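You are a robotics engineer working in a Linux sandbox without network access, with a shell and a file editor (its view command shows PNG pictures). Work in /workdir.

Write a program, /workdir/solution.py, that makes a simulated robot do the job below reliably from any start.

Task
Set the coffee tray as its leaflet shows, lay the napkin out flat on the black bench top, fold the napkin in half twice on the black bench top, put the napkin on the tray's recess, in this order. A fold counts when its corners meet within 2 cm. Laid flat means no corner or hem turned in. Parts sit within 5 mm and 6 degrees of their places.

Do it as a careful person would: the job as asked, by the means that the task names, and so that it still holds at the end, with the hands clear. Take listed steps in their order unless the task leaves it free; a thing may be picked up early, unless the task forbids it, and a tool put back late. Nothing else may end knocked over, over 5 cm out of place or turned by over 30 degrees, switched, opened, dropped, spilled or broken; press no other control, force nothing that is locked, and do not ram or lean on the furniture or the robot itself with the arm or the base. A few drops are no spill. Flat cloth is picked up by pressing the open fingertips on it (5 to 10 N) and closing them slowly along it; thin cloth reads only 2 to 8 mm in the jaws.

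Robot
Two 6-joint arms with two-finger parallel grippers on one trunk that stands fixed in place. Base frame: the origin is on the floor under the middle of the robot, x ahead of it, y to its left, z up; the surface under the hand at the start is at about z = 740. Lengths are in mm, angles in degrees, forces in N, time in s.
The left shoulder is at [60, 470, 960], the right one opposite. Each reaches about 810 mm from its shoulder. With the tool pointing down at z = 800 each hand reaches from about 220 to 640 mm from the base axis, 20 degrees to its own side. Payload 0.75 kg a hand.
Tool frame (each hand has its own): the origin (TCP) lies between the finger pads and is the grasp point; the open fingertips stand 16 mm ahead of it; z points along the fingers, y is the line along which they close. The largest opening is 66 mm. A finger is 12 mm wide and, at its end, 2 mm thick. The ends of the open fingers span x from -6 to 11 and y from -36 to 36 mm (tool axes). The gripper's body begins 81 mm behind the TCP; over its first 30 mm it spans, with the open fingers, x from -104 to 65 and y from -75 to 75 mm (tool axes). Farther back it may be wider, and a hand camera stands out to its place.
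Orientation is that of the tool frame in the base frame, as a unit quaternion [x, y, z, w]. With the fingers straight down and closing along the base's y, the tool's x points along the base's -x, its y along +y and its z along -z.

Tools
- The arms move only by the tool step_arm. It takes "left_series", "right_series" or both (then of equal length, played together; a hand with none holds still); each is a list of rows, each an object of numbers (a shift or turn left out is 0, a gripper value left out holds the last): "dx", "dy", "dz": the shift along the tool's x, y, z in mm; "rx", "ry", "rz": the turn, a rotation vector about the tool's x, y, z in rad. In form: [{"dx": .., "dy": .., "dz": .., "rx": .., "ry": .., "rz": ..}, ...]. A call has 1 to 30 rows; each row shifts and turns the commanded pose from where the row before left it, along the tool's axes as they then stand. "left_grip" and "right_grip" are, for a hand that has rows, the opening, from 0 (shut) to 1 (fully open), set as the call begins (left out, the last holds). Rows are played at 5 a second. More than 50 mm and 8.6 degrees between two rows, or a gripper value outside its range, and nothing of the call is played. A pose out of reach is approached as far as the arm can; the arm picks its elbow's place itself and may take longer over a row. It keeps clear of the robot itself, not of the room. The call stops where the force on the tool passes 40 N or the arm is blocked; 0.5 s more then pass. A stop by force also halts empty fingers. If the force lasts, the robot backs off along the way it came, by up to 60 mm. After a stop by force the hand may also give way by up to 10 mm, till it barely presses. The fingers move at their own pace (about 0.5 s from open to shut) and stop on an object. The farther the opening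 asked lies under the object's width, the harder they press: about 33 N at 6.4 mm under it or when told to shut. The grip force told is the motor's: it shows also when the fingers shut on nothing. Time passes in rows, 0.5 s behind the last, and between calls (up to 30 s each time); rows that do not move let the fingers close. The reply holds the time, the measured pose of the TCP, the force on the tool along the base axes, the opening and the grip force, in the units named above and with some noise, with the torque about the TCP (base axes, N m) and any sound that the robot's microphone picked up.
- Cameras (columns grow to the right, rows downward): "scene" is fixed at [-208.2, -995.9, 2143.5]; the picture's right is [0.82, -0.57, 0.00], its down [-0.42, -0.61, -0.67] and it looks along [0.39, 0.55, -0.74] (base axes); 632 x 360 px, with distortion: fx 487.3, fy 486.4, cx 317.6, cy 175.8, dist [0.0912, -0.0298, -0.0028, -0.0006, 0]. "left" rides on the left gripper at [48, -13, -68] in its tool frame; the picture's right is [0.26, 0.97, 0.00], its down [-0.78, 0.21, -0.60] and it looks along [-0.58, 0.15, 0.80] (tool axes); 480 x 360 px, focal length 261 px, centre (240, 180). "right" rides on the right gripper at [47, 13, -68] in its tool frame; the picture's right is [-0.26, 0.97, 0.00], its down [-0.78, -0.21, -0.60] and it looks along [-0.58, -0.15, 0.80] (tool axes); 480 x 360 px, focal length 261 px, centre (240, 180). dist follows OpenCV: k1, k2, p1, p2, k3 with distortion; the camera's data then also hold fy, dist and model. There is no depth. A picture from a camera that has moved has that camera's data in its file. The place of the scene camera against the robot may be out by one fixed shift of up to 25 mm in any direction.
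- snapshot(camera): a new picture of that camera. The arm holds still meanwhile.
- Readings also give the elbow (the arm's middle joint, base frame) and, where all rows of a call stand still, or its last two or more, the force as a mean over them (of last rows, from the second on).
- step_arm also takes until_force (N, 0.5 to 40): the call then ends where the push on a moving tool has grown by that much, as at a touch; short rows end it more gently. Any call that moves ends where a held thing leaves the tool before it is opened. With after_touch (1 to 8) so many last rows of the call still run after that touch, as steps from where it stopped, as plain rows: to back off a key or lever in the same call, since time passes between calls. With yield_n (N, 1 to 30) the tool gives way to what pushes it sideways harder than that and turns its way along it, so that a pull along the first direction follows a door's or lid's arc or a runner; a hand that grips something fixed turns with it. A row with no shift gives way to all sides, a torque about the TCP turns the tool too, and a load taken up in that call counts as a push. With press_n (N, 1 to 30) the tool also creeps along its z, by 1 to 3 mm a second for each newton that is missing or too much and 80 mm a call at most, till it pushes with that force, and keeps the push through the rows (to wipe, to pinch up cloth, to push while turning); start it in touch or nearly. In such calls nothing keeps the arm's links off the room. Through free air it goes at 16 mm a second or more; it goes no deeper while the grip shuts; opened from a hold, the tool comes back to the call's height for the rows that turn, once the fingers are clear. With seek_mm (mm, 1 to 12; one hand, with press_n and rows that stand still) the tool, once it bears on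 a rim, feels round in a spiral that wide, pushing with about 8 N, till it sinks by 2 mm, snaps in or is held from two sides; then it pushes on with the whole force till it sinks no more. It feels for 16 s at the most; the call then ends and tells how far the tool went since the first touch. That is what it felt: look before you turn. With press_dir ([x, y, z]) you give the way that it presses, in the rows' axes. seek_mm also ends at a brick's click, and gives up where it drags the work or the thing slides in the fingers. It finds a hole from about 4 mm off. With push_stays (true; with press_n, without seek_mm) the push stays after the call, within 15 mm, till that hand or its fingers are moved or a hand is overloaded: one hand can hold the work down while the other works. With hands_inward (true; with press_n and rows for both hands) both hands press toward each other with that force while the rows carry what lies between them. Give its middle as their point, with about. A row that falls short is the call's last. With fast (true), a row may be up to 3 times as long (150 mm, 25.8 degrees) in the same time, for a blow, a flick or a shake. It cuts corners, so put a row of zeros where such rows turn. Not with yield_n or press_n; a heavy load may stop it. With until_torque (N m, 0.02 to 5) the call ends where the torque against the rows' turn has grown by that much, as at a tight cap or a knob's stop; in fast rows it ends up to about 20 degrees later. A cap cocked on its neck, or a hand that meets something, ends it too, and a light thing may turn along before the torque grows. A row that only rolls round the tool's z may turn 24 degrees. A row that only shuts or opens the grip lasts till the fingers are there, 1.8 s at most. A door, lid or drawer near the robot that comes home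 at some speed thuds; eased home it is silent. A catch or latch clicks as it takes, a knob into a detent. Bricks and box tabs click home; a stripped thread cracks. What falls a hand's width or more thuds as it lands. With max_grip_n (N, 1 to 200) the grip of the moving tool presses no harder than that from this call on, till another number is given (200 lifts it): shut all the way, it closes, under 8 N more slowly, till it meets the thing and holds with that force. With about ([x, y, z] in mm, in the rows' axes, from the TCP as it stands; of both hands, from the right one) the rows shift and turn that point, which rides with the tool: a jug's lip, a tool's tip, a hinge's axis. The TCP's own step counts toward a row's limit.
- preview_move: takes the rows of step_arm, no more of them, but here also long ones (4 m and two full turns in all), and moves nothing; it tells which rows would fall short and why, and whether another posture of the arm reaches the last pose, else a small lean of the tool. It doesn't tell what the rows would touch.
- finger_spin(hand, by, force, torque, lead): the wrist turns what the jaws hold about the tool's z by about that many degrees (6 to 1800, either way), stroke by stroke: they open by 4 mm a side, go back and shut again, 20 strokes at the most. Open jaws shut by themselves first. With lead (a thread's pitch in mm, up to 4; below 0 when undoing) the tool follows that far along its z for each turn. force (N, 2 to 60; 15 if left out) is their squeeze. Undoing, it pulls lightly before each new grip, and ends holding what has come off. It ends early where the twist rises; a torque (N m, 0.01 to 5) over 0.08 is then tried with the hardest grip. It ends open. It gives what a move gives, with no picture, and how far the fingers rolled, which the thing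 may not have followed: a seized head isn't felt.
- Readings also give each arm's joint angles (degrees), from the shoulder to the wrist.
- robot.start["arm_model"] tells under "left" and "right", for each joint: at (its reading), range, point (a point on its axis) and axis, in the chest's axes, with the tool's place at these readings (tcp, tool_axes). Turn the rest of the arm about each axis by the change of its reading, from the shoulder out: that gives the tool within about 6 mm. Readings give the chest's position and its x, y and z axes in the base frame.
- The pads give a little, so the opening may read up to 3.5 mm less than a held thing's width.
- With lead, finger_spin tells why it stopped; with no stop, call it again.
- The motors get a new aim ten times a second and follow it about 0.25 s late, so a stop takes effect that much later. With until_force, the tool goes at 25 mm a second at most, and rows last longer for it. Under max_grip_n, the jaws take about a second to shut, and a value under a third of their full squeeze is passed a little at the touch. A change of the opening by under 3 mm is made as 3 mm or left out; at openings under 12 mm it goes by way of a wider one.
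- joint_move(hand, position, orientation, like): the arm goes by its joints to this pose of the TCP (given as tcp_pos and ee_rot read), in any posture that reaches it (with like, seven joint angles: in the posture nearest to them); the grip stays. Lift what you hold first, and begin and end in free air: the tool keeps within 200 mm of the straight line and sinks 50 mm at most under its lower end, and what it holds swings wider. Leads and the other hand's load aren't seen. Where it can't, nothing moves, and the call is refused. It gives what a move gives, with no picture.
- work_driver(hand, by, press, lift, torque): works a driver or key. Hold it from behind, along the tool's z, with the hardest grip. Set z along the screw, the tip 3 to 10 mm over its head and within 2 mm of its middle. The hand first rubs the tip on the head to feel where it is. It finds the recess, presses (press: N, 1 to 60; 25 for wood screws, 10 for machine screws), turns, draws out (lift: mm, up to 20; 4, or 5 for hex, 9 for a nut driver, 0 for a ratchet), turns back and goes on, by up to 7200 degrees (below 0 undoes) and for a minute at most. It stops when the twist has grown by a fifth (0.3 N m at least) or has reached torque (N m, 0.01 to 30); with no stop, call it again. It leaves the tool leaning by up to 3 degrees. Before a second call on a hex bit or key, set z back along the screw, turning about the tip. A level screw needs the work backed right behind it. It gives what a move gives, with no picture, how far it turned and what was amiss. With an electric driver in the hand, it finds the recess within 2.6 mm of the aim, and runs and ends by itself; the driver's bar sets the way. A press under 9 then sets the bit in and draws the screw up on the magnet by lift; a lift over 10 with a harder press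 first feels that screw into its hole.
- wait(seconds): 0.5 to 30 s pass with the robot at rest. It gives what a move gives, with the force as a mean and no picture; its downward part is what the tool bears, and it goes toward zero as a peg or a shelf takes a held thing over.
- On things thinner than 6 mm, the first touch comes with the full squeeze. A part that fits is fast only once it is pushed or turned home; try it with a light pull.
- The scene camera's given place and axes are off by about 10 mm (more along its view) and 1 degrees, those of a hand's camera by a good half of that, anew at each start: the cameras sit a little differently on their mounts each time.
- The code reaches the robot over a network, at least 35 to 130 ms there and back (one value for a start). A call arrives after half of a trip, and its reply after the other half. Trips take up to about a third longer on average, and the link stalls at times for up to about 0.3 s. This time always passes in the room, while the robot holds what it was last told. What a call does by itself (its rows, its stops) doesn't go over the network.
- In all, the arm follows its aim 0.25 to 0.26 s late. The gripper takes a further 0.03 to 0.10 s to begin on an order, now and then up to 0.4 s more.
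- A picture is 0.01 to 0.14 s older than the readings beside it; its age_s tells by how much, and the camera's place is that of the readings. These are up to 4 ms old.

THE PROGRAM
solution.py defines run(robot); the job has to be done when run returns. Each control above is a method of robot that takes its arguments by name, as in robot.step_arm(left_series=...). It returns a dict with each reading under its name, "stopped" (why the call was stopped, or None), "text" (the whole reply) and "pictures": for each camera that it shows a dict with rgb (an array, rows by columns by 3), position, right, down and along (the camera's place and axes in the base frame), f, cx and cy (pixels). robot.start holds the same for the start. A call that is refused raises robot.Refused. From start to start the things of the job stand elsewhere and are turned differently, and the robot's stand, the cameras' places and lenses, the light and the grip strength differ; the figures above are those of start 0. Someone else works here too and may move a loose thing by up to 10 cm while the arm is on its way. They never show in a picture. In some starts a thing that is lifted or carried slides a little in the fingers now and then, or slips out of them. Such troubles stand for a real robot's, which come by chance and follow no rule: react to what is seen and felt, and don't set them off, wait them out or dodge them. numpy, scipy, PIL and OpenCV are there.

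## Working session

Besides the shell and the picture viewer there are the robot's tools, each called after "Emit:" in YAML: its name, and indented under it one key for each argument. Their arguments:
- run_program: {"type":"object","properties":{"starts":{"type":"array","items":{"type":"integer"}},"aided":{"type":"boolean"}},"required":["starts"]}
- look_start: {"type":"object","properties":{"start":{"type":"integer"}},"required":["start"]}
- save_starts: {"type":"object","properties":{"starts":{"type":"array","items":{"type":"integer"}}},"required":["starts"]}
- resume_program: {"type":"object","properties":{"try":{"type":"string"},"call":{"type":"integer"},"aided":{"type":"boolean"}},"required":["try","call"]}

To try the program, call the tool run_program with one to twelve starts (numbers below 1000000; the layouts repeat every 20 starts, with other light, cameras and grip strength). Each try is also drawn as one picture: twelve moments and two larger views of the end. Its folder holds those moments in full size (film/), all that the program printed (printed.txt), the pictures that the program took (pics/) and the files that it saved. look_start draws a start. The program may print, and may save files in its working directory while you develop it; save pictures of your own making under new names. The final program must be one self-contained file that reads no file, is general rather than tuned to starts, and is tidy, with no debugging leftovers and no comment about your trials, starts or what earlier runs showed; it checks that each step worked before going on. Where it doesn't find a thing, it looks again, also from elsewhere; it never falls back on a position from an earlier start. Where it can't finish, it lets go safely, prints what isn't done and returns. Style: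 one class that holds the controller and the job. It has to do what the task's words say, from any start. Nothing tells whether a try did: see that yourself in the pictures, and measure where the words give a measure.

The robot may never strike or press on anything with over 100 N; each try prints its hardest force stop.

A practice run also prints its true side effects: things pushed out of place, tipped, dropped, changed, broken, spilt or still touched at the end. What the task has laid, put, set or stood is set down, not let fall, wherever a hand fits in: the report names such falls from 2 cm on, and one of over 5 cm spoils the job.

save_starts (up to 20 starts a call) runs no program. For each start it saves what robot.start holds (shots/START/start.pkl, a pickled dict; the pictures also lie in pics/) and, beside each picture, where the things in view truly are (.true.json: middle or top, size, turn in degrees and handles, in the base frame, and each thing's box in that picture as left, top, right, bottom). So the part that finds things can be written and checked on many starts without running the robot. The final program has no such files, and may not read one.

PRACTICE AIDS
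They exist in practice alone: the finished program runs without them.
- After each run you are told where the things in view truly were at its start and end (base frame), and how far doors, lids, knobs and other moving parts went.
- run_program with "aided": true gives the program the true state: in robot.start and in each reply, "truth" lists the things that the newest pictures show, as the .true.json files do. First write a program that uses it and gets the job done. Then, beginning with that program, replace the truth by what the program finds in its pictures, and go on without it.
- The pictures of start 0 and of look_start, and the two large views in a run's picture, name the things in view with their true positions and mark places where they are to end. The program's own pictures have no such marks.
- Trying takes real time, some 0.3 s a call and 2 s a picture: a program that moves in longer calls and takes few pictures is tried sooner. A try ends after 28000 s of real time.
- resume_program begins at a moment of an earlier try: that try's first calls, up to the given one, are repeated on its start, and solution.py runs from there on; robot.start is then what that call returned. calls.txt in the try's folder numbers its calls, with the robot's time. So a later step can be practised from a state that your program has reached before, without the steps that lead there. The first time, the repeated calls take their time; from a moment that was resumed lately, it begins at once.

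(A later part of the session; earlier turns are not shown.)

```bash
cd /workdir; cat src/50_napkin.py src/60_cloth.py
```

```text
    # ---------------------------------------------------------------- seeing the napkin

    def on_bench(self, u, v, height=0.0):
        """A point over the bench, counted from the near right corner of its free part."""
        return self.on_tray([BENCH_FREE[0, 0] + u, BENCH_FREE[0, 1] + v, BENCH_Z + height], self.bench)

    def bench_place(self, points):
        return self.to_tray(points, self.bench)[..., :2] - BENCH_FREE[0]

    def on_floor(self, point):
        """The point of the bench, or of the tray's recess, that lies under another."""
        return at_height(point, RECESS_Z if np.all(np.abs(self.to_tray(point)[:2]) < TRAY_HALF) else BENCH_Z)

    def supported(self, point):
        """Whether both open fingers find the bench or the recess's floor under them at this point."""
        u, v = self.bench_place(point)
        rim = np.abs(self.to_tray(point)[:2] - [RECESS_U, 0.0]) - [95.0, 107.0]
        return u > 0 and v < EDGE - 16 and abs(rim.max() - 4) > 18

    def napkin_view(self, view):
        """Takes the other hand and all that stands on the tray out of a picture's mask."""
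        view.free = self.tray_free(view)
        other = OTHER[view.camera]
        position, axes = self.pose(other)
        for piece in self.finger_pieces(self.gap[other]) + [box_corners(*box) for box in BODY_BOXES]:
            self.blank(view, view.free, position + piece @ axes.T)
        return view

    def orange(self, view):
        """How much more orange than the bench each pixel of a picture is; against the tray's oak it takes more."""
        red, green, blue = np.moveaxis(view.rgb + 8, -1, 0)
        beside = view.free.copy()
        self.blank(view, beside, self.on_tray(box_corners([*-TRAY_HALF, BENCH_Z], [*TRAY_HALF, RIM_Z])))
        tint = np.log(red / blue)
        grey = np.clip(np.percentile(np.append(tint[beside > 0], 0.0), 15) + 0.05, -0.2, 0.15)
        return np.where(beside > 0, 0.55 * (tint - grey), np.log(red / green) - 0.4 * grey - 0.3).astype(np.float32)

    def napkin_outline(self, views, reach_over=90.0, floor=BENCH_Z):
        """The napkin's outline, running anticlockwise; which of it is in sight; its middle; the share of it that shows."""
        grid = self.on_tray(self.level_grid(BENCH_FREE[0] - [40, reach_over], BENCH_FREE[1] + [0, 80], floor + 2, 1.0), self.bench)
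        orange = np.full(grid.shape[:2], np.inf)
        self.mosaic = np.zeros(grid.shape) #DEV
        for view in views:
            seen, tint = self.from_above(view, view.free, grid) > 0.99, self.from_above(view, self.orange(view), grid)
            self.mosaic = np.where((seen & (tint < orange + 0.1))[..., None], self.from_above(view, view.rgb, grid), self.mosaic) #DEV
            orange = np.where(seen, np.minimum(orange, tint), orange)
        seen = np.isfinite(orange)
        cloth = ndimage.binary_opening(seen & (orange > 0.22), iterations=1)
        contours = cv2.findContours(cloth.astype(np.uint8), cv2.RETR_EXTERNAL, cv2.CHAIN_APPROX_NONE)[0]
        contour = max(contours, key=cv2.contourArea, default=None)
        self.picture = np.dstack([cloth, seen, np.clip(np.where(seen, orange, 0), 0, 1)]) * 255.0, grid #DEV
        if contour is None or cv2.contourArea(contour) < 300:
            return None
        columns, rows = contour[:, 0].T
        points = ndimage.gaussian_filter1d(grid[rows, columns], 1.5, axis=0, mode="wrap")
        sighted = ndimage.binary_erosion(seen, iterations=3)[rows, columns]
        run = np.r_[0.0, np.cumsum(length(np.roll(points, -1, 0) - points))]
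        even = np.arange(0, run[-1], 1.0)
        points = np.stack([np.interp(even, run[:-1], column) for column in points.T], 1)
        sighted = np.interp(even, run[:-1], sighted) > 0.99
        slices = np.cross(points, np.roll(points, -1, 0))[:, 2] / 2
        middle = at_height(slices @ (points + np.roll(points, -1, 0)) / (3 * slices.sum()), floor)
        order = slice(None, None, 1 if slices.sum() > 0 else -1)
        return Record(points=at_height_all(points[order], floor), sighted=sighted[order], middle=middle,
                      share=abs(slices.sum()) / NAPKIN ** 2)

    @staticmethod
    def napkin_corners(outline, reach=45):
        """The outline's corners, each with its tip, angle, inward direction and the straight runs beside it."""
        points, count = outline.points, len(outline.points)
        before, after = (unit(np.roll(points, k, 0) - points) for k in (20, -20))
        bend = np.degrees(np.arctan2(np.cross(after, before)[:, 2], np.sum(before * after, 1))) % 360
        corners = []
        for index in np.flatnonzero((bend == ndimage.minimum_filter1d(bend, 31, mode="wrap")) & (bend < 140)):
            if not outline.sighted[(index + np.arange(-25, 26)) % count].all():
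                continue
            sides, runs = [], []
            for way in (1, -1):
                side = points[(index + way * np.arange(5, min(300, count // 2))) % count]
                near = side[:reach - 5]
                along = np.linalg.svd(near - near.mean(0), full_matrices=False)[2][0]
                along *= np.sign(along @ (near[-1] - near[0]))
                astray = length(np.cross(side - near.mean(0), along)) > 4.0 + 0.07 * np.arange(len(side))
                sides.append((near.mean(0), along))
                runs.append(5 + int(astray.argmax() if astray.any() else len(side)))
            (a, along_a), (b, along_b) = sides
            angle = np.degrees(np.arccos(np.clip(along_a @ along_b, -1, 1)))
            meet = a + along_a * np.cross(b - a, along_b)[2] / max(np.cross(along_a, along_b)[2], 0.1)
            tip = meet if length(meet - points[index]) < 6 else points[index]
            corners.append(Record(tip=at_height(tip, BENCH_Z), angle=angle, inward=unit(along_a + along_b), runs=runs,
                                  sides=(along_a, along_b), blunt=length(meet - points[index]), index=index))
        return corners

    @staticmethod
    def frame_of(outline):
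        """The least rectangle around an outline.

        It has a middle, axes (away from the robot, and to the left), sizes along these, and corners from the near right
        one anticlockwise; `tips` are the outline's outermost points toward those corners.
        """
        axes = direction(wrap(cv2.minAreaRect(outline.points[:, :2].astype(np.float32))[2], 90) + np.array([0.0, 90.0]))
        local, signs = (outline.points - outline.middle) @ axes.T, np.array([[-1, -1], [1, -1], [1, 1], [-1, 1]])
        middle, size = outline.middle + 0.5 * (local.min(0) + local.max(0)) @ axes, np.ptp(local, axis=0)
        return Record(middle=middle, axes=axes, size=size, corners=middle + 0.5 * signs * size @ axes,
                      tips=outline.points[(local @ signs.T).argmax(0)], outward=unit(signs @ axes))

    def survey_napkin(self):
        """The napkin's outline, seen from high above by the left hand."""
        middle, ways = (self.on_bench(215, 190), (-50, 25)) if self.gap["right"] > 20 else (self.on_bench(270, 240), (-20, 40))
        ways = sorted(ways, key=lambda way: abs(wrap(way - self.heading.get("left", 0))))
        for shift, reach_over in (([0, 0, 0], 90.0), ([-60, -90, 0], 240.0), ([30, 90, 0], 240.0)):
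            views = [self.napkin_view(self.look_down("left", middle + shift, 470, way)) for way in ways]
            outline = self.napkin_outline(views, reach_over)
            self.draw("survey", outline, self.napkin_corners(outline) if outline else []); self.tell("survey %.2f" % (outline.share if outline else 0), self.on_bench(0, 0)) #DEV
            if outline and outline.share > 0.06:
                return outline
        raise self.Trouble("the napkin is not to be seen")

    def outline_near(self, hand, place, distance=270.0):
        """The part of the napkin's outline that a hand sees from near a place."""
        target = place - 20 * unit(at_height(place - self.shoulder(hand), 0))
        outline = self.napkin_outline([self.napkin_view(self.look_down(hand, target, distance))])
        self.draw("near" + hand[0], outline, self.napkin_corners(outline) if outline else [], [place]); self.tell("near", self.on_bench(0, 0)) #DEV
        return outline

    def folded_outline(self, place, size, hand="left"):
        """The whole outline of the folded napkin, from two close pictures or, if it lies elsewhere, from more."""
        self.use(hand)
        for distance in 190 + 0.55 * size + np.array([0, 50, 100]):
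            outward = bearing(place - self.shoulder(hand))
            ways = sorted((outward - 35, outward + 35), key=lambda way: abs(wrap(way - self.heading.get(hand, 0))))
            views = [self.napkin_view(self.look_down(hand, place, distance, way)) for way in ways]
            outline = self.napkin_outline(views, 240.0, place[2])
            self.draw("folded", outline); self.tell("folded", self.on_bench(0, 0)) #DEV
            if outline and outline.sighted.mean() > 0.93 and length(outline.middle - place) < 90:
                return outline
            place = outline.middle if outline else place
        self.use("left")
        return self.survey_napkin()

    # ---------------------------------------------------------------- handling cloth

    def tip(self, hand):
        position, axes = self.pose(hand)
        return position + axes @ TIP

    def leaning(self, hand, tip, heading):
        """Tool pose with the fingertips at `tip`, or short of it and higher, leaning no more than reach and hold ask for."""
        outward, slant = bearing(tip - self.shoulder(hand)), 28 * (hand == "right" and self.caught)
        roll, in_recess = np.clip(outward - heading, -162, 162), np.all(np.abs(self.to_tray(tip)[:2]) < TRAY_HALF)
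        for short in np.arange(0.0, 300.0, 5.0):
            near, steepest = tip - short * direction(outward) + min(short, 40) * UP, np.inf
            for lean in np.arange(20.0, 95.0, 3.0) if short else sorted(np.arange(-40.0, 95.0), key=lambda a: abs(a - slant)):
                axes = tool_axes(outward, lean) @ turn("z", roll)
                q = self.joints_for(hand, near - axes @ TIP, axes)
                if lean < steepest and q[1] < JOINT_HIGH[1] - 3 and 32 < q[2] < 150 and abs(q[3]) < 90 and 16 < q[4] < 112:
                    if lean < 20 or self.clearance(near - axes @ TIP, axes, 0, (), in_recess and not short) > 4:
                        return near - axes @ TIP, axes
                    steepest = lean
        return tip - axes @ TIP, axes

    def steady(self, paths):
        """Smooths joint paths over a hanging cloth's period, so that they do not set it swinging."""
        weights = np.convolve(np.full(5, 0.2), np.full(4, 0.25))
        padded = {hand: np.array([self.joints(hand)] * 7 + path + path[-1:] * 7) for hand, path in paths.items()}
        return {hand: list(np.stack([np.convolve(q, weights, "valid") for q in path.T], 1)) for hand, path in padded.items()}

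    def carry(self, ways, step=26.0, **options):
        """Leads one hand or both along waypoints, each a point and the bearing in which the held cloth leaves it."""
        marks = {}
        for hand, way in ways.items():
            rows = [np.r_[self.tip(hand), self.heading[hand]]]
            for point, inward in way:
                heading = rows[-1][3] + wrap(inward + self.twist[hand] - rows[-1][3])
                roll = heading - bearing(point - self.shoulder(hand))
                rows.append(np.r_[point, heading - 360 * np.sign(roll) * (abs(roll) > 205)])
            marks[hand] = np.array(rows)
        moves = np.array([np.diff(m, axis=0) for m in marks.values()])
        counts = np.maximum(length(moves[..., :3]) / step, np.abs(moves[..., 3]) / 7.0).max(0)
        times = np.concatenate([k + np.arange(1, n + 1) / n for k, n in enumerate(np.ceil(counts + 1e-6))])
        paths = {}
        for hand, m in marks.items():
            samples = np.stack([np.interp(times, np.arange(len(m)), column) for column in m.T], 1)
            first = self.pose(hand)[1]
            rest = spin_vector(self.leaning(hand, m[0, :3], m[0, 3])[1].T @ first)
            paths[hand] = []
            for t, row in zip(times, samples):
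                position, axes = self.leaning(hand, row[:3], row[3])
                tip, axes = position + axes @ TIP, axes @ spin(rest * max(0.0, 1 - t))
                paths[hand].append(self.joints_for(hand, tip - axes @ TIP, axes))
            self.heading[hand] = m[-1, 3]
        for _ in range(4):
            if self.follow(self.steady(paths), **options):
                return True
            if "left the tool" not in (self.reply["stopped"] or "") or not all(map(self.holds_cloth, paths)):
                break
            passed = np.argmin(sum(length(path - self.joints(hand)) for hand, path in paths.items()) + 0.5 * np.arange(len(paths[hand])))
            paths = {hand: path[passed:] for hand, path in paths.items()}
        return False

    def pinch_pose(self, hand, point, line, either_way=True):
        """Heading and tool orientation, with level jaws, that reach a point on the bench; nearly along `line`."""
        outward = bearing(point - self.shoulder(hand))
        best = None
        for change, reverse in itertools.product(sorted(range(-90, 91, 6), key=abs), (0, 180)[:1 + either_way]):
            aside = wrap(line + change + reverse - outward)
            for tilt in sorted(range(-45, 52, 3), key=abs) if abs(aside) < 145 else ():
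                axes, cost = tool_axes(outward + aside, tilt), abs(tilt) + 0.5 * abs(change) + 20 * (either_way and abs(aside) > 90)
                if best is not None and cost >= best[0]:
                    break
                at = point - axes @ TIP
                if (all(self.reaches(hand, at + z * UP, axes, 3) for z in (0, 30)) and self.room_beside(hand, at, axes) > 12
                        and self.clearance(at, axes, 46, (), point[2] > BENCH_Z + 3) > 5):
                    best = cost, outward + aside, axes
        return best and best[1:]

    def hover(self, hand, point, axes, gap, height=12.0):
        """Brings the fingertips down to just over a point on the bench."""
        at = point - axes @ TIP
        if length((self.tip(hand) - point)[:2]) > 60 or length(spin_vector(self.pose(hand)[1].T @ axes)) > 25:
            self.swing_to(hand, at + 50 * UP - 30 * axes[:, 2], axes, gap=gap)
        self.line_to(hand, at + (height + 14) * UP, axes, gap=gap)
        self.line_to(hand, at + (height + 1) * UP, axes, step=8, rest=2)
        self.settle(hand, at + height * UP, axes, TIP, within=(2.0, max(1.0, height / 3), 1.0), tries=4)

    def touch_down(self, hand, point, axes, gap, force):
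        """Presses the fingertips on a point of the cloth."""
        self.hover(hand, point, axes, gap)
        self.line_to(hand, point + 3 * UP - axes @ TIP, axes, step=5)
        return self.bear_down(hand, force, point[2] + 2)

    def slide(self, hand, shift, force=0.0, step=10.0, **options):
        """Moves the fingertips level by `shift`, bearing down with the given force."""
        start = self.pose(hand)
        path = self.straight(hand, start, (start[0] + shift, start[1]), step)
        return self.follow({hand: [q + self.give(hand, q, -force * UP) for q in path]}, **options)

    def press_on(self, hand, point, inward, gap, press, either_way=True):
        """Presses the open fingertips on the cloth, so that the pleat between them will run along the bearing `inward`."""
        pose = self.pinch_pose(hand, point, inward, either_way)
        if pose is not None:
            self.heading[hand], axes = pose
            self.twist[hand] = wrap(pose[0] - inward)
            self.touch_down(hand, point, axes, gap, press)
            self.log("press", hand, self.gap[hand], self.tip(hand) - point, self.reply[hand + "_ft_force"], round(inward), round(self.heading[hand]), round(np.degrees(np.arccos(-axes[2, 2])))) #DEV
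        return pose is not None

    def gather(self, hands):
        """Closes the pressing fingertips slowly, then firmly; tells whether they hold a pleat."""
        for force in (7, 200):
            self.play({hand: [self.inverse(hand, *self.command[hand])] for hand in hands}, gap=0, max_grip_n=force)
            self.log("soft" if force < 10 else "firm", *[(hand, self.gap[hand]) for hand in hands]) #DEV
        return all(0.9 < self.gap[hand] < 15 for hand in hands)

    def pinch(self, hand, point, inward, gap=36.0, press=6.0):
        return self.press_on(hand, point, inward, gap, press) and self.gather([hand])

    def holds_cloth(self, hand):
        return 0.15 < self.gap[hand] < 15

    def let_go(self, hand, gap=36.0):
        """Opens the fingers and draws them off the cloth."""
        self.set_gap(hand, gap)
        position, axes = self.pose(hand)
        self.line_to(hand, position + [0, 0, 50] - 30 * axes[:, 2])

    def ease_off(self, hands, gap=36.0, floor=BENCH_Z):
        """Lets go of cloth that lies down: the fingertips press as they open, which spreads their pleat again."""
        for hand in hands:
            self.bear_down(hand, 3.0, floor + 4)
            self.set_gap(hand, gap)
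        for hand in hands:
            position, axes = self.pose(hand)
            self.line_to(hand, position + 20 * UP - 5 * axes[:, 2], step=8)
            self.line_to(hand, position + 35 * UP - 60 * axes[:, 2])

    def trail(self, hand):
        """Lays the napkin, which hangs from one hand, down along the free bench."""
        self.set_gap(OTHER[hand], OPENING)
        self.use(hand)
        if hand == "left":
            way = [(self.on_bench(130, 140, 380), -135.0), (self.on_bench(290, 310, 8), -135.0)]
        else:
            way = [(self.on_bench(*self.home(), z) + run * direction(30), 30.0) for run, z in ((self.farthest(30), 330), (0, 8))]
        self.carry({hand: way}, rest=1)

    def put_down(self, hands=("left", "right")):
        """Sets down what these hands still hold of the napkin; the right hand then goes out of the way."""
        for _ in range(2):
            holding = [hand for hand in SIDE if self.holds_cloth(hand)]
            if any(self.tip(hand)[2] > BENCH_Z + 45 for hand in holding if hand in hands):
                self.log("ALOFT", holding) #DEV
                if len(holding) == 2:
                    self.lay_down(1, length(self.tip("left") - self.tip("right")) - 5)
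                else:
                    self.trail(holding[0])
        for hand in hands:
            if self.gap[hand] < 20:
                if self.holds_cloth(hand) and self.tip(hand)[2] < BENCH_Z + 20:
                    self.ease_off([hand])
                else:
                    self.let_go(hand)
        if "right" in hands:
            self.caught = False
            self.park("right")

    def drag(self, point, shift, skim=0.0, hand="left"):
        """Draws the napkin along by the shut fingertips, which first skim up to `point` over it."""
        way = unit(shift)
        poses = [self.pinch_pose(hand, place, bearing(way)) for place in (point - skim * way, point + shift)]
        if None in poses:
            return False
        self.heading[hand], axes = max(poses, key=lambda pose: pose[1][2, 2])
        self.hover(hand, point - skim * way, axes, 0, 4.0 if skim else 12.0)
        self.line_to(hand, point + 3 * UP - axes @ TIP, axes, step=10, rest=1)
        self.bear_down(hand, 4.0, point[2] + 2)
        self.slide(hand, shift, 4.0, rest=1)
        self.line_to(hand, self.pose(hand)[0] + 45 * UP)
        return True

    def shift_napkin(self, outline, shift, veer=0.0, hand="left", floor=BENCH_Z):
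        """Draws the napkin along by the edge that leads, so far beside its middle that it turns by about `veer`."""
        way, offsets = unit(shift), outline.points - outline.middle
        inertia = 0.146 * outline.share * NAPKIN ** 2
        lever = np.clip(np.radians(veer) * inertia / length(shift), -100, 100)
        aside = np.where(offsets @ way > 0, np.abs(np.cross(offsets, way)[:, 2] - lever), np.inf)
        offset = offsets[aside.argmin()]
        offset = offset - 22 * unit(offset)
        stroke = shift + lever * length(shift) / inertia * np.cross(UP, offset)
        return self.drag(at_height(outline.middle + offset, floor), stroke, hand=hand)
```

```bash
cd /workdir; cat src/65_spread.py
```

```text
    # ---------------------------------------------------------------- taking hold of the napkin

    @staticmethod
    def corner_flaw(corner):
        """How unlike a true, flat corner of the napkin a corner of its outline is."""
        return min(abs(corner.angle - 89) + 3 * corner.blunt + 0.4 * max(0, 90 - min(corner.runs)), 70)

    @staticmethod
    def hold_point(corner, deeper=0.0):
        """Where both fingers land on the cloth at a corner."""
        return corner.tip + (np.clip(28 / np.tan(np.radians(corner.angle / 2)), 28, 36) + deeper) * corner.inward

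    def within_reach(self, hand, corner, askew=90.0):
        pose = self.pinch_pose(hand, self.hold_point(corner), bearing(corner.inward))
        return pose is not None and abs(wrap(pose[0] - bearing(corner.inward), 180)) <= askew

    def corner_near(self, outline, spot):
        return min(self.napkin_corners(outline), key=lambda c: length(c.tip - spot) + self.corner_flaw(c), default=None)

    def take_corner(self, hand, place, wider=0):
        """Looks at a place from near by, and pinches the napkin at the corner that lies there."""
        for attempt in range(3):
            outline = self.outline_near(hand, place, 270 + 30 * attempt)
            corners = [c for c in self.napkin_corners(outline) if length(c.tip - place) < 45] if outline else []
            corners = [c for c in corners if self.within_reach(hand, c)]
            if corners:
                corner = min(corners, key=lambda c: length(c.tip - place) + 0.3 * self.corner_flaw(c))
                place = corner.tip
                self.log("corner", hand, (corner.tip - self.on_bench(0, 0))[:2].round(), round(corner.angle), corner.runs, round(self.corner_flaw(corner))) #DEV
                if self.pinch(hand, self.hold_point(corner, wider), bearing(corner.inward), 36 + wider, 8 + attempt):
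                    return True
                self.let_go(hand)
                wider += 4
        return False

    def home(self):
        """The place on the bench (u, v) where the right hand best holds the napkin's near right corner."""
        v = np.clip(95 - self.on_bench(0, 0)[1], 30, 85)
        return min(45, v - 4), v

    def lift_napkin(self, outline):
        """Hangs the napkin up high from the left hand: by the corner chosen before, by its cleanest one, or else by its middle.

        The hold lies a little off the diagonal, which will make the upper half the larger when it is laid down across.
        """
        chosen = outline.middle if self.next_corner is None else self.frame_of(outline).tips[self.next_corner]
        corners = sorted(self.napkin_corners(outline), key=lambda c: (length(c.tip - chosen) > 22, self.corner_flaw(c)))
        holds = [(self.on_floor(self.hold_point(c) + min(14, c.runs[1] / 4) * c.sides[1]), bearing(c.inward)) for c in corners]
        holds = [hold for hold in holds if self.supported(hold[0]) and self.pinch_pose("left", *hold)][:2]
        holds += [(self.on_floor(outline.middle + 0.6 * share * (outline.points[outline.points[:, 1].argmax()] - outline.middle)), -45.0)
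                  for share in (0, 1)]
        self.next_corner = None
        top = self.on_bench(100, np.clip(155 - self.on_bench(0, 0)[1], 45, 150), 680)
        for point, inward in holds:
            self.log("kite", (point - self.on_bench(0, 0))[:2].round()); self.tell("from", point) #DEV
            if self.pinch("left", point, inward, 36, 8):
                self.carry({"left": [(point + 70 * UP, inward), (at_height(0.5 * (point + top), BENCH_Z + 400), inward),
                                     (top, -100.0)]}, step=32, rest=3)
                if self.holds_cloth("left"):
                    return True
            self.let_go("left")
        return False

    def lowest_corner(self):
        """Where the napkin's lowest corner hangs under the left hand, as the right hand sees it from two sides; or None."""
        top, slabs, offsets = self.tip("left"), [], []
        for aside in (22, -22):
            axes = tool_axes(bearing(top - self.shoulder("right")) + aside, 48)
            self.swing_to("right", self.aim("right", top - 300 * UP, 310, axes), axes, gap=OPENING, rest=3)
            view = self.snap("right")
            across = np.cross(UP, unit(at_height(top - view.eye, 0)))
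            grid = top - np.arange(80.0, 460.0)[:, None, None] * UP + np.arange(-150.0, 150.0)[:, None] * across
            red, green, blue = np.moveaxis(self.from_above(view, view.rgb * view.free[..., None], grid) + 8, -1, 0)
            cloth = ndimage.binary_opening((np.log(red / green) > 0.2) & (np.log(red / blue) > 0.3), iterations=1)
            labels = ndimage.label(cloth)[0]
            sizes = np.bincount(labels[:60].ravel(), minlength=2)[1:]
            rows, columns = np.nonzero(labels == 1 + sizes.argmax())
            self.draw_air(view, grid, rows, columns) #DEV
            if sizes.max() < 400:
                return None
            low = rows > rows.max() - 22
            ray = unit(grid[rows.max() - 16, int(columns[low].mean())] - view.eye)
            slabs.append(np.eye(3) - np.outer(ray, ray))
            offsets.append(slabs[-1] @ view.eye)
        point = np.linalg.solve(sum(slabs), sum(offsets))
        self.log("lowest", (point - top).round(), round(length(slabs[0] @ point - offsets[0]), 1)); self.tell("low", point) #DEV
        return point if length((point - top)[:2]) < 120 and length(slabs[0] @ point - offsets[0]) < 12 else None

    def level_hold(self, point):
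        """A nearly level orientation in which the right hand reaches a point in the air, and its heading; or None."""
        outward = bearing(point - self.shoulder("right"))
        for tilt, aside in itertools.product((90, 82, 74), (32, 24, 16, 0)):
            axes = tool_axes(outward + aside, tilt)
            if all(self.reaches("right", point + off, axes, 4) for off in (0, -55 * UP, -55 * UP - 50 * axes[:, 2])):
                return axes, outward + aside
        return None

    def catch_corner(self):
        """Takes the hanging napkin's lowest corner with the right hand, whose open jaws rise round it."""
        for aside in (40, -80, 40, 0):
            if not self.holds_cloth("left") or self.tip("left")[2] < BENCH_Z + 520:
                break
            point, top = self.lowest_corner(), self.tip("left")
            inward = self.heading["left"] - self.twist["left"]
            hold = point is not None and self.level_hold(point)
            if hold:
                (axes, self.heading["right"]), self.twist["right"] = hold, 0.0
                at = point - 5 * axes[:, 2]
                self.swing_to("right", at - 55 * UP - 50 * axes[:, 2], axes)
                self.line_to("right", at - 45 * UP, axes)
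                self.line_to("right", at, axes, step=14, rest=2)
                self.settle("right", at, axes, within=(4.0, 3.0, 5.0), tries=1)
                self.set_gap("right", 0)
                self.log("caught", self.gap["right"], (self.pose("right")[0] - at).round(1), round(length(self.tip("left") - at)), self.joints("right").round()); self.tell("caught", at) #DEV
                self.caught = self.holds_cloth("right")
                if self.caught:
                    return True
                self.line_to("right", at - 55 * UP - 50 * axes[:, 2], axes, gap=OPENING)
            if point is not None and not hold:
                top, aside = top + 25 * unit(at_height(self.shoulder("right") - top, 0)) - max(point[2] - BENCH_Z - 330, 0) * UP, 0
            self.carry({"left": [(top, inward + aside)]}, rest=3)
        return False

    def take_outermost(self, outline, way):
        """Pinches with the left hand the corner that stands out farthest along a bearing."""
        anchor = at_height(self.tip("right"), BENCH_Z)
        corners = [c for c in self.napkin_corners(outline) if length(c.tip - anchor) > 165 and self.within_reach("left", c)]
        corners.sort(key=lambda c: 0.7 * self.corner_flaw(c) - c.tip @ direction(way) + max(length(c.tip - anchor) - 295, 0))
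        self.draw("holds", outline, corners, marks=[c.tip for c in corners[:1]]) #DEV
        return bool(corners) and self.take_corner("left", corners[0].tip)

    # ---------------------------------------------------------------- laying the napkin flat

    def hoist(self, spacing, stroke, inward):
        """Lifts the napkin with both hands, and leads the right hand through a stroke with the left one beside it.

        A row of the stroke holds u, v, the height and the bearing of the left hand.  `inward` gives, for the right and
        the left hand, the angle from that bearing at which the cloth leaves it.
        """
        left, right = self.tip("left"), self.tip("right")
        line = stroke[0][3] + wrap(bearing(left - right) - stroke[0][3]) * (length((left - right)[:2]) > 130)
        first = np.r_[(right - self.on_bench(0, 0))[:2], stroke[0][2], line]
        ways = {"right": [], "left": []}
        for u, v, z, line in [*np.linspace(first, stroke[0], 2 + int(abs(line - stroke[0][3]) / 25)), *stroke[1:]]:
            position, axes = self.leaning("right", self.on_bench(u, v, z), line + inward[0] + self.twist["right"])
            ways["right"].append((position + axes @ TIP, line + inward[0]))
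            ways["left"].append((position + axes @ TIP + spacing * direction(line), line + inward[1]))
        self.carry(ways, rest=1)
        return all(map(self.holds_cloth, SIDE))

    def farthest(self, way):
        """How far from its home the right hand can carry the hanging napkin along a bearing."""
        for run in range(330, 0, -10):
            tip = self.on_bench(*self.home(), 300) + run * direction(way)
            if length(tip - self.shoulder("right")) < 792:
                return run

    def stretch(self, side):
        """Hangs the napkin between the hands and draws them apart until it is taut; gives their distance then, or None."""
        (u, v), line = self.home(), 64.0
        spans, pulls = [length(self.tip("left") - self.tip("right")) - 22], []
        self.hoist(spans[0], [(u + 30, v + 10, 330, line)], (-30.0 * side, -150.0 * side))
        while all(map(self.holds_cloth, SIDE)):
            self.slide("left", 12 * direction(line), step=6, rest=1)
            pulls.append(-direction(line) @ self.reply["left_ft_force"])
            spans.append(length(self.tip("left") - self.tip("right")))
            self.log("pull", round(spans[-1]), round(pulls[-1], 1), round(direction(line) @ self.reply["right_ft_force"], 1), *self.gap.values()) #DEV
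            if spans[-1] > 336 or len(pulls) > 1 and (spans[-1] - spans[-2] < 7 or pulls[-1] > np.median(pulls[:-1]) + 2):
                self.tell("taut", self.tip("right")) #DEV
                return spans[-1] - 4
        return None

    def lay_down(self, side, span):
        """Lays the napkin down toward the robot (side 1) or the tray (side -1); gives the bearing of the line between the hands.

        The right hand holds the near right corner, and the left one a place `span` from it.
        """
        (u, v), splay = self.home(), np.interp(span, (280, 350), (45.0, 17.0))
        drop = np.interp(span, (120, 256, 340), (350, 295, 230))
        if side > 0:
            v = np.clip(330 - span * direction(45 + splay)[1], 25, v)
            first, last = np.array([[u + min(self.farthest(0), drop + 15), v, 45 + splay], [u, v, 45 + splay]])
            low = max(drop - first[0] + u, 6.0)
            ending = [(0.1, 12), (0, 6)] if low < 40 else [(0, low), (0, 25)]
        else:
            far = min(v + self.farthest(90), 290)
            near = np.clip(far - drop - 15, -50, v)
            line = max(np.interp(span, (310, 350), (25.0, 35.0)), np.degrees(np.arcsin(np.clip((80 - near) / span, 0, 1))))
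            first, last = np.array([[u - 10, far, line + np.clip(0.3 * (drop + 15 - far + near), 0, 25)], [60, near, line]])
            ending = [(0.12, 55), (0, 50)]
        self.log("LAY", "toward" if side > 0 else "sideways", round(span), *self.gap.values()) #DEV
        stroke = [(0.8, drop + 30), (1, drop + 8), (1, drop), (1, drop - 5), (0.83, drop - 55), *ending]
        self.hoist(span, [np.insert(last + share * (first - last), 2, z) for share, z in stroke], (-side * splay, side * (splay - 180)))
        if ending[-1][1] > 15:
            onward = 20 * direction(last[2] + 90 * side)
            self.carry({"left": [(at_height(self.tip("left"), BENCH_Z + 8) + onward, self.heading["left"] - self.twist["left"])]})
        self.tell("laid", self.on_bench(0, 0)) #DEV
        return last[2]

    def open_out(self):
        """From the hold on one corner, lays the napkin down folded across, takes a neighbouring corner and lays it out."""
        span = self.stretch(-1)
        for again in (False, True):
            if span and (span > 315 or not again):
                line = self.lay_down(-1, span)
                self.put_down(["left"])
                span = self.take_outermost(self.survey_napkin(), line + np.interp(span, (280, 350), (125, 90))) and self.stretch(1)
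        if span:
            self.lay_down(1, span)

    def faults(self, outline):
        """For each corner from the near right one anticlockwise, and the hem after it: above 1 where it is not flat."""
        tips, corners = self.frame_of(outline).tips, []
        hems = length(np.roll(tips, -1, 0) - tips)
        local = outline.points[:, None] - tips
        along = unit(np.roll(tips, -1, 0) - tips)
        inside, share = np.cross(along, local)[..., 2], np.sum(along * local, -1) / hems
        sags = np.where((inside < 70) & (share > 0.25) & (share < 0.75), inside, 0).max(0)
        for tip in tips:
            corner = self.corner_near(outline, tip)
            corners.append(max(abs(corner.angle - 89) / 18, corner.blunt / 9) if corner and length(corner.tip - tip) < 15 else 2.5)
        self.log("faults %.2f" % outline.share, np.round(corners, 1), hems.round(), sags.round(), length(tips[:2] - tips[2:]).round()) #DEV
        return np.array([corners, np.maximum((NAPKIN - hems) / 19, sags / 10)])

    def smooth_out(self, outline, bound):
        """Draws the napkin's corners outward one by one; gives its outline, and whether its faults came under the bound."""
        worked, least = np.zeros(4, int), np.inf
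        while True:
            corners, hems = faults = self.faults(outline)
            least = np.minimum(least, faults)
            edges = self.bench_place(outline.points).min(0)
            if least.max() < bound and faults.max() < 1.25 * bound and outline.share > 0.945 and edges[0] > -12 and edges[1] > -3:
                return outline, True
            lasting = least[0] > np.maximum(np.take((9.0, 1.5, 0.0), worked, mode="clip"), bound)
            if lasting.any() or least[1].max() > max(4.3 - 0.9 * worked.sum(), 1.2, bound) or worked.sum() > 4:
                self.next_corner = (corners.argmax() + 2) % 4
                return outline, False
            frame = self.frame_of(outline)
            short = np.sqrt(2) * NAPKIN - length(frame.tips - np.roll(frame.tips, 2, 0))
            need = np.minimum(corners, 2.5) + 0.5 * (hems + np.roll(hems, 1)) + short / 18
            k = int(np.argmax(need - 1.2 * worked))
            stroke = np.clip(0.8 * short[k] + 8, 26, 45)
            ends = self.bench_place(frame.tips + (stroke - 6) * frame.outward)
            cramped = (ends[:, 0] < -8) | (ends[:, 1] < 2) | (ends[:, 1] > EDGE - 10)
            for j in sorted((k + np.array([0, 2, 1, 3])) % 4, key=lambda j: cramped[j]):
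                if self.drag(frame.tips[j] - 16 * frame.outward[j], stroke * frame.outward[j], 30.0):
                    break
            self.log("DRAG", k, j, need.round(1), cramped * 1, round(stroke)) #DEV
            worked[j] += 1
            outline = self.survey_napkin()

    def lay_flat(self):
        """Works the napkin until it lies flat, and gives its outline."""
        for cycle in range(12):
            self.put_down()
            outline = self.survey_napkin()
            self.mark("c%d" % self.robot.n) #DEV
            if outline.share > 0.78:
                outline, flat = self.smooth_out(outline, np.interp(cycle, (3, 6, 10), (0.88, 1.05, 2.0)))
                if flat:
                    return outline
            if self.lift_napkin(outline) and self.catch_corner():
                self.open_out()
        raise self.Trouble("the napkin could not be laid flat")
```

```bash
cd /workdir; cat src/70_fold.py
```

```text
    # ---------------------------------------------------------------- folding

    def middle_line(self, outline):
        """The places at which the right and the left hand pinch the line midway between the near and the far hem."""
        frame = self.frame_of(outline)
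        deep, across = frame.axes @ (outline.points - frame.middle).T
        near, far = (np.polyfit(across[on], deep[on], 1) for side in (-1, 1)
                     for on in [(side * deep > 0.3 * frame.size[0]) & (np.abs(across) < 120)])
        middle = (near + far) / 2 if frame.size[0] > NAPKIN - 25 else far - [0, NAPKIN / 2 - 2]
        ends = across[np.abs(deep - np.polyval(middle, across) - 5) < 15]
        return np.array([frame.middle + [np.polyval(middle, end), end] @ frame.axes for end in (ends.min() + 30, ends.max() - 30)])

    def present(self, outline):
        """Shifts and turns the flat napkin until the right hand reaches its middle line; gives the holds then, or None.

        Where the bench lies far to the left, that takes the near half hanging over the bench's edge.
        """
        roomy = self.pinch_pose("right", self.on_bench(152, 50), 90) is not None
        for attempt in range(5 if roomy else 9):
            frame, holds = self.frame_of(outline), self.middle_line(outline)
            line, middle = bearing(holds[1] - holds[0]), holds.mean(0)
            if outline.share * NAPKIN ** 2 < 0.85 * frame.size.prod() or frame.size[1] < NAPKIN - 20 or roomy and outline.share < 0.93:
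                return None
            pose = self.pinch_pose("right", holds[0], line)
            if pose and abs(wrap(pose[0] - line, 180)) < 7 + 3 * attempt:
                return holds
            veer = wrap(self.bench[2] + 90 - 3 * roomy - line)
            shift = self.on_bench(152, 168) - middle if roomy else self.on_bench(20, 41) - middle - turn("z", veer) @ (holds[0] - middle)
            self.log("present", shift.round(), round(veer), "%.2f" % outline.share, self.bench_place(holds).round().tolist()) #DEV
            if roomy:
                moved = self.shift_napkin(outline, shift, veer)
            else:
                shift *= min(1, 70 / length(shift))
                moved = self.steer("left", middle - (self.bench_place(middle + shift)[0] - 25) * frame.axes[0] + UP, shift, veer)
            if not moved:
                return None
            outline = self.survey_napkin()
        return None

    def fold_by_middle(self, outline):
        """Folds the napkin in half: lifted by its middle line, its halves hang side by side and are laid down together.

        On the way down the hems first brush along the bench, which turns their corners out.
        """
        holds = self.present(outline)
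        if holds is None:
            return False
        line, spacing = bearing(holds[1] - holds[0]), length(holds[1] - holds[0]) + 3
        holds = dict(zip(("right", "left"), holds))
        self.use("right")
        self.log("MIDLINE", (np.array(list(holds.values())) - self.on_bench(0, 0))[:, :2].round().tolist()); self.mark("mid%d" % self.robot.n) #DEV
        if not (all(self.press_on(hand, point, line, 47, 8, either_way=False) for hand, point in holds.items()) and self.gather(SIDE)):
            self.ease_off([hand for hand in SIDE if self.tip(hand)[2] < BENCH_Z + 20], 47)
            return False
        self.tell("held", self.on_bench(0, 0)) #DEV
        (u, v), run = np.clip(self.home(), (0, 42), (40, 50)), min(260, self.farthest(0) - 10)
        stroke = ((1, 165), (0.95, 146), (0.55, 106), (0.1, 15), (0, 8))
        ways = {hand: [(point + 110 * UP, line), (point + 170 * UP, line),
                       *[(self.on_bench(u + share * run, v + spacing * (hand == "left"), z), 90) for share, z in stroke]]
                for hand, point in holds.items()}
        self.carry({hand: way[:3] for hand, way in ways.items()}, rest=2)
        self.tell("hang", self.on_bench(0, 0)); self.log("tips", *[(self.tip(h) - self.on_bench(0, 0)).round() for h in holds], *self.gap.values()) #DEV
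        self.carry({hand: way[3:] for hand, way in ways.items()}, rest=2)
        self.tell("down", self.on_bench(0, 0)); self.log("tips", *[(self.tip(h) - self.on_bench(0, 0)).round() for h in holds], *self.gap.values()) #DEV
        held = all(map(self.holds_cloth, SIDE))
        if max(self.tip(hand)[2] for hand in SIDE) < BENCH_Z + 45:
            for hand in SIDE:
                self.let_go(hand)
        return held

    def folded_to(self, outline, size, leeway=0.0):
        """Whether an outline is a clean rectangle of this size."""
        frame = self.frame_of(outline)
        missing = length(frame.corners - frame.tips)
        self.log("SHAPE", frame.size.round(), missing.round(), "fill %.3f" % (outline.share * NAPKIN ** 2 / frame.size.prod()), "turn", round(bearing(frame.axes[0])), "true", self.corner_gaps()) #DEV
        return bool(np.all(np.abs(frame.size - size - 2.5) < 10 + leeway) and missing.max() < 21 + leeway)

    # ---------------------------------------------------------------- holding the napkin by its left end

    def steer(self, hand, point, shift, twist):
        """Shifts and turns the folded napkin under the open fingertips, which press on it about `point`."""
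        outward, shares = bearing(point + shift / 2 - self.shoulder(hand)), np.linspace(0, 1, 2 + int(length(shift) / 10 + abs(twist) / 7))
        for tilt, aside in itertools.product(sorted(range(-30, 45, 3), key=abs), (0, -25, 25, -50, 50)):
            turns = [tool_axes(outward + aside + twist * (share - 0.5), tilt) for share in shares]
            poses = [(point + share * shift - axes @ TIP, axes) for share, axes in zip(shares, turns)]
            if all(self.reaches(hand, *pose, 3) for pose in poses) and all(self.clearance(*pose, 44, (), True) > 6 for pose in (poses[0], poses[-1])):
                self.touch_down(hand, point, turns[0], 44, 5.0)
                self.log("steer", hand, tilt, aside, (self.tip(hand) - point).round(1), self.reply[hand + "_ft_force"]) #DEV
                sunk = (self.tip(hand) - point)[2] * UP
                path = [self.joints_for(hand, position + sunk, axes) for position, axes in poses]
                self.follow({hand: [q + self.give(hand, q, -5.0 * UP) for q in path]}, rest=1)
                self.line_to(hand, self.pose(hand)[0] + 45 * UP)
                self.heading[hand] = outward + aside + twist / 2
                return True
        return False

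    def overhang(self, outline, out, quarters=0):
        """Brings the napkin, turned by so many quarters, to stand `out` over the bench's left edge; gives its outline then, or None."""
        for attempt in range(4):
            frame = self.frame_of(outline)
            size, twist = np.roll(frame.size, quarters), 90 * quarters + self.bench[2] - bearing(frame.axes[0])
            u, v = self.bench_place(frame.middle)
            goal = self.on_bench(np.clip(u, size[0] / 2 + 20, size[0] / 2 + 45), EDGE + out - size[1] / 2)
            self.log("END", round(u), round(v + size[1] / 2), frame.size.round(), round(bearing(frame.axes[0]), 1)) #DEV
            if np.all(np.abs(goal - frame.middle)[:2] < [20, 6 + attempt]) and abs(twist) < 7:
                return outline
            lead = (size[1] / 2 - 50 - out) * direction(90 + self.bench[2])
            point = frame.middle + turn("z", -twist) @ lead
            if not self.steer("left", point + 3 * UP, goal + lead - point, twist):
                return None
            outline, quarters = self.folded_outline(goal, size.max()), 0
            if length(self.frame_of(outline).size - size) > 25:
                return None
        return None

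    def lead_tips(self, marks, way, step=18.0, **options):
        """Leads the left hand's fingertips through marks, with the jaws closing across the bearing `way`.

        A mark is a point and the angle by which the fingers lean toward the tray, or as near to that as reach allows.
        """
        path, start = [], self.pose("left")
        for tip, lean in marks:
            leans = sorted(np.arange(-40.0, 90.0, 2.0), key=lambda angle: abs(angle - lean))
            poses = [(tip - axes @ TIP, axes) for angle in leans for axes in [self.end_axes(way, angle)]]
            goal = next((pose for pose in poses if self.reaches("left", *pose, 4)), poses[0])
            path += self.straight("left", start, goal, step)
            start = goal
        return self.follow({"left": path}, **options) and start

    @staticmethod
    def end_axes(way, lean):
        return turn("z", way) @ turn("x", -lean) @ tool_axes(0)

    def far_corner(self, outline, side):
        """The far corner, on the left (1) or the right (-1), that the folded napkin's outermost hems make."""
        frame = self.frame_of(outline)
        (deep, across), half = frame.axes * [[1], [side]] @ (outline.points - frame.middle).T, frame.size / 2
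        far = np.percentile(deep[(across > half[1] - 45) & (deep > half[0] - 25)], 85)
        end = np.percentile(across[(deep > half[0] - 55) & (across > half[1] - 25)], 70)
        return frame.middle + [far, side * end] @ frame.axes

    def grip_end(self, place, way, depth=np.inf):
        """Shuts the left hand's jaws on both faces of the overhanging end, at most `depth` deep; gives where, and the thickness."""
        axes, left = self.end_axes(way, 76), direction(way + 90)
        hold = at_height(place - min(self.bench_place(place)[1] - EDGE - 5, depth) * left, BENCH_Z + 2)
        if length(self.tip("left") - hold) > 45:
            self.swing_to("left", hold + 75 * left + 85 * UP, axes, gap=56)
            self.lead_tips([(hold + 50 * left, 76), (hold + 6 * left, 76)], way, rest=2)
        else:
            self.set_gap("left", 56)
            self.lead_tips([(hold + 2 * left, 76)], way, step=6, rest=2)
        self.settle("left", hold - axes @ TIP, axes, TIP, within=(1.5, 2.0, 1.5), tries=3)
        hold, gaps = self.tip("left"), []
        for _ in range(1 if np.isinf(depth) else 3):
            self.set_gap("left", 0, max_grip_n=200)
            gaps.append(self.gap["left"])
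        self.log("end hold", gaps, self.bench_place(hold).round(1), self.bench_place(place).round(1)); self.tell("end", self.on_bench(0, 0)) #DEV
        return hold, np.mean(gaps)

    def leave_end(self, way):
        """Opens the left hand and takes it off the overhanging end."""
        aside = self.tip("left") + 55 * direction(way + 90)
        self.set_gap("left", 56)
        self.lead_tips([(aside, 76), (aside + 90 * UP, 76)], way)

    def set_end_down(self, tip, lean, way):
        """Brings the held end to its place, lets it go and draws the fingers away; tells whether it was still held."""
        pose = self.lead_tips([(tip, lean)], way, step=10, rest=2)
        if pose:
            self.settle("left", *pose, TIP, within=(1.2, 1.5, 1.5), tries=4)
        held = self.holds_cloth("left")
        self.log("end down", self.gap["left"], (self.tip("left") - tip).round(1)); self.tell("down", self.on_bench(0, 0)) #DEV
        self.set_gap("left", 24)
        position, axes = self.pose("left")
        self.line_to("left", position - 50 * axes[:, 2], step=10)
        return held

    def fold_from_left(self, outline):
        """Folds the strip in half: its overhanging left end is turned over onto the right one, far corner on far corner."""
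        (away, left), corner = self.frame_of(outline).axes, self.far_corner(outline, 1)
        way = bearing(away)
        hold, thickness = self.grip_end(corner - 35 * away, way)
        if not 1.0 < thickness < 6:
            self.leave_end(way)
            return False
        goal = at_height(self.far_corner(outline, -1) + (hold - corner) @ away * away + ((corner - hold) @ left + 10) * left, BENCH_Z)
        self.log("FOLD2", self.bench_place(goal).round()) #DEV
        arc = ((0.94, 50, 70), (0.74, 110, 50), (0.5, 120, 25), (0.27, 105, 0), (0.09, 65, -20), (0.01, 35, -30))
        self.lead_tips([(at_height(goal + share * (hold - goal), BENCH_Z + z), lean) for share, z, lean in arc], way, rest=1)
        return self.set_end_down(goal + 12 * UP, -30, way)

    def fold_twice(self, outline, leeway):
        """Folds the flat napkin twice; gives its outline then, or None where a fold has gone amiss."""
        if not self.fold_by_middle(outline):
            return None
        self.put_down()
        self.mark("f1_%d" % self.robot.n) #DEV
        outline, self.next_corner = self.folded_outline(self.on_bench(105, 170), NAPKIN), 2
        outline = self.folded_to(outline, (NAPKIN / 2, NAPKIN), leeway + 3) and self.overhang(outline, 26)
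        if not (outline and self.fold_from_left(outline)):
            return None
        self.mark("f2_%d" % self.robot.n) #DEV
        self.next_corner = 1
        return self.folded_outline(outline.middle - NAPKIN / 4 * self.frame_of(outline).axes[1], NAPKIN / 2)

    # ---------------------------------------------------------------- the napkin's way to the tray

    def take_corners(self, outline, leeway):
        """Takes the folded napkin near its overhanging loose corners, if all four are felt at the very tip; gives the hold, or None."""
        away, corner = self.frame_of(outline).axes[0], self.far_corner(outline, 1)
        way = bearing(away)
        at_tip = self.grip_end(corner - (10 + leeway) * away, way, 16 + leeway)[1]
        if at_tip > FOUR_LAYERS - 0.7:
            hold, thickness = self.grip_end(corner - 30 * away, way)
            self.log("LAYERS %.2f %.2f" % (at_tip, thickness), "true", self.corner_gaps()) #DEV
            if at_tip > FOUR_LAYERS - 0.35 and FOUR_LAYERS - 0.5 < thickness < 8:
                return hold
        self.log("LAYERS short %.2f" % at_tip, "true", self.corner_gaps()) #DEV
        self.leave_end(way)
        return None

    def lift_to_recess(self, outline, hold):
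        """Lays the folded napkin, which is held by its left hems, as far into the recess as it hangs straight."""
        frame = self.frame_of(outline)
        deep, across = frame.axes @ (hold - frame.middle)
        way, hang = self.estimate[TRAY_POSE][2], across + frame.size[1] / 2
        left, axes = direction(way + 90), self.end_axes(way, 58)
        stroke = hang * np.array([z * UP - back * left for back, z in
                                  ((0.86, 1.15), (0.84, 0.98), (0.68, 0.85), (0.42, 0.62), (0.2, 0.36), (0.06, 0.2))])
        for short in np.arange(0.0, 130.0, 5.0):
            goal = self.on_tray([RECESS_U - 4 + deep, across + short, RECESS_Z])
            if self.reaches("left", goal + stroke[0] - axes @ TIP, axes, 4):
                break
        self.lead_tips([(hold + 60 * UP - 25 * left, 50), (hold + 120 * UP - 70 * left, 15), (hold + 170 * UP - 140 * left, 0),
                        (goal + stroke[0] + 20 * UP + 70 * left, 0), (goal + stroke[0], 0)], way, step=22, rest=4)
        self.log("over", short, self.gap["left"], self.bench_place(self.tip("left")).round()); self.tell("over", self.on_bench(0, 0)) #DEV
        self.lead_tips(list(zip(goal + stroke[1:], (0, 0, 15, 30, 40))), way, step=12, rest=1)
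        self.tell("laying", self.on_bench(0, 0)) #DEV
        self.set_end_down(goal + (13 if short < 25 else 20) * UP, 45, way)

    def put_in_recess(self, outline, leeway):
        """Brings the folded napkin to the middle of the recess; tells whether it lies there, still folded."""
        middle, quarters = self.on_tray([RECESS_U, 0.0, RECESS_Z]), 1
        for attempt in range(6):
            frame = self.frame_of(outline)
            off, twist = self.to_tray(frame.middle)[:2] - [RECESS_U, 0.0], self.estimate[TRAY_POSE][2] - bearing(frame.axes[0])
            self.log("OFF", off.round(), round(twist)) #DEV
            if np.all(np.abs(off) < [11 + attempt, 18 + attempt]) and abs(twist) < 7 + attempt:
                return self.folded_to(outline, NAPKIN / 2 - 4, leeway + 9)
            if off[1] > TRAY_HALF[1] + 60:
                outline = self.folded_to(outline, NAPKIN / 2, leeway + 2) and self.overhang(outline, 30, quarters)
                quarters, self.next_corner = 0, 2
                self.mark("out%d" % self.robot.n) #DEV
                hold = self.take_corners(outline, leeway) if outline else None
                if hold is None:
                    return False
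                self.lift_to_recess(outline, hold)
            else:
                lead = np.clip(off[1] - 45, 0, 55) * frame.axes[1]
                point = at_height(frame.middle - lead, RECESS_Z)
                self.steer("right", point + 5 * UP, middle - turn("z", twist) @ lead - point, twist)
            outline = self.folded_outline(middle + 20 * direction(90), NAPKIN / 2, "right")
        return False

    def do_napkin(self):
        """Lays the napkin flat, folds it and puts it on the tray, beginning anew where a step goes amiss."""
        for attempt in range(7):
            self.done = [step for step in self.done if step in PARTS]
            outline, leeway = self.lay_flat(), max(attempt - 2, 0)
            self.done.append("flat")
            self.mark("flat%d" % self.robot.n) #DEV
            outline = self.fold_twice(outline, leeway)
            if outline:
                self.done.append("folded")
                if self.put_in_recess(outline, leeway):
                    self.done.append("placed")
                    return
        raise self.Trouble("the napkin's folds did not come out")

    # ---------------------------------------------------------------- the whole job

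    def leave(self):
        """Sets down whatever the hands still hold, and takes them clear."""
        for hand in SIDE:
            if 15 < self.gap[hand] < OPENING - 4 and self.reply[hand + "_gripper_force"] > 5:
                self.line_to(hand, at_height(self.pose(hand)[0], BENCH_Z + 15), step=6, until_force=12)
                self.release(hand, OPENING)
        if self.estimate[TRAY_POSE].any():
            self.put_down()
        self.park("left")

    def work(self):
        """Does the job, and prints how it stands."""
        try:
            self.locate_tray()
            for hand in SIDE:
                self.calibrate_arm(hand)
                self.park(hand)
            self.set_tray()
            self.do_napkin()
        except (self.Trouble, self.robot.Refused) as trouble:
            print("Stopped:", trouble)
        self.leave()
        steps = {**{name: "setting the " + name for name in PARTS}, "flat": "laying the napkin flat",
                 "folded": "folding the napkin", "placed": "putting the napkin on the recess"}
        undone = [words for step, words in steps.items() if step not in self.done]
        print("Not done: %s." % ", ".join(undone) if undone else "The tray is set, and the folded napkin lies on its recess.")
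```

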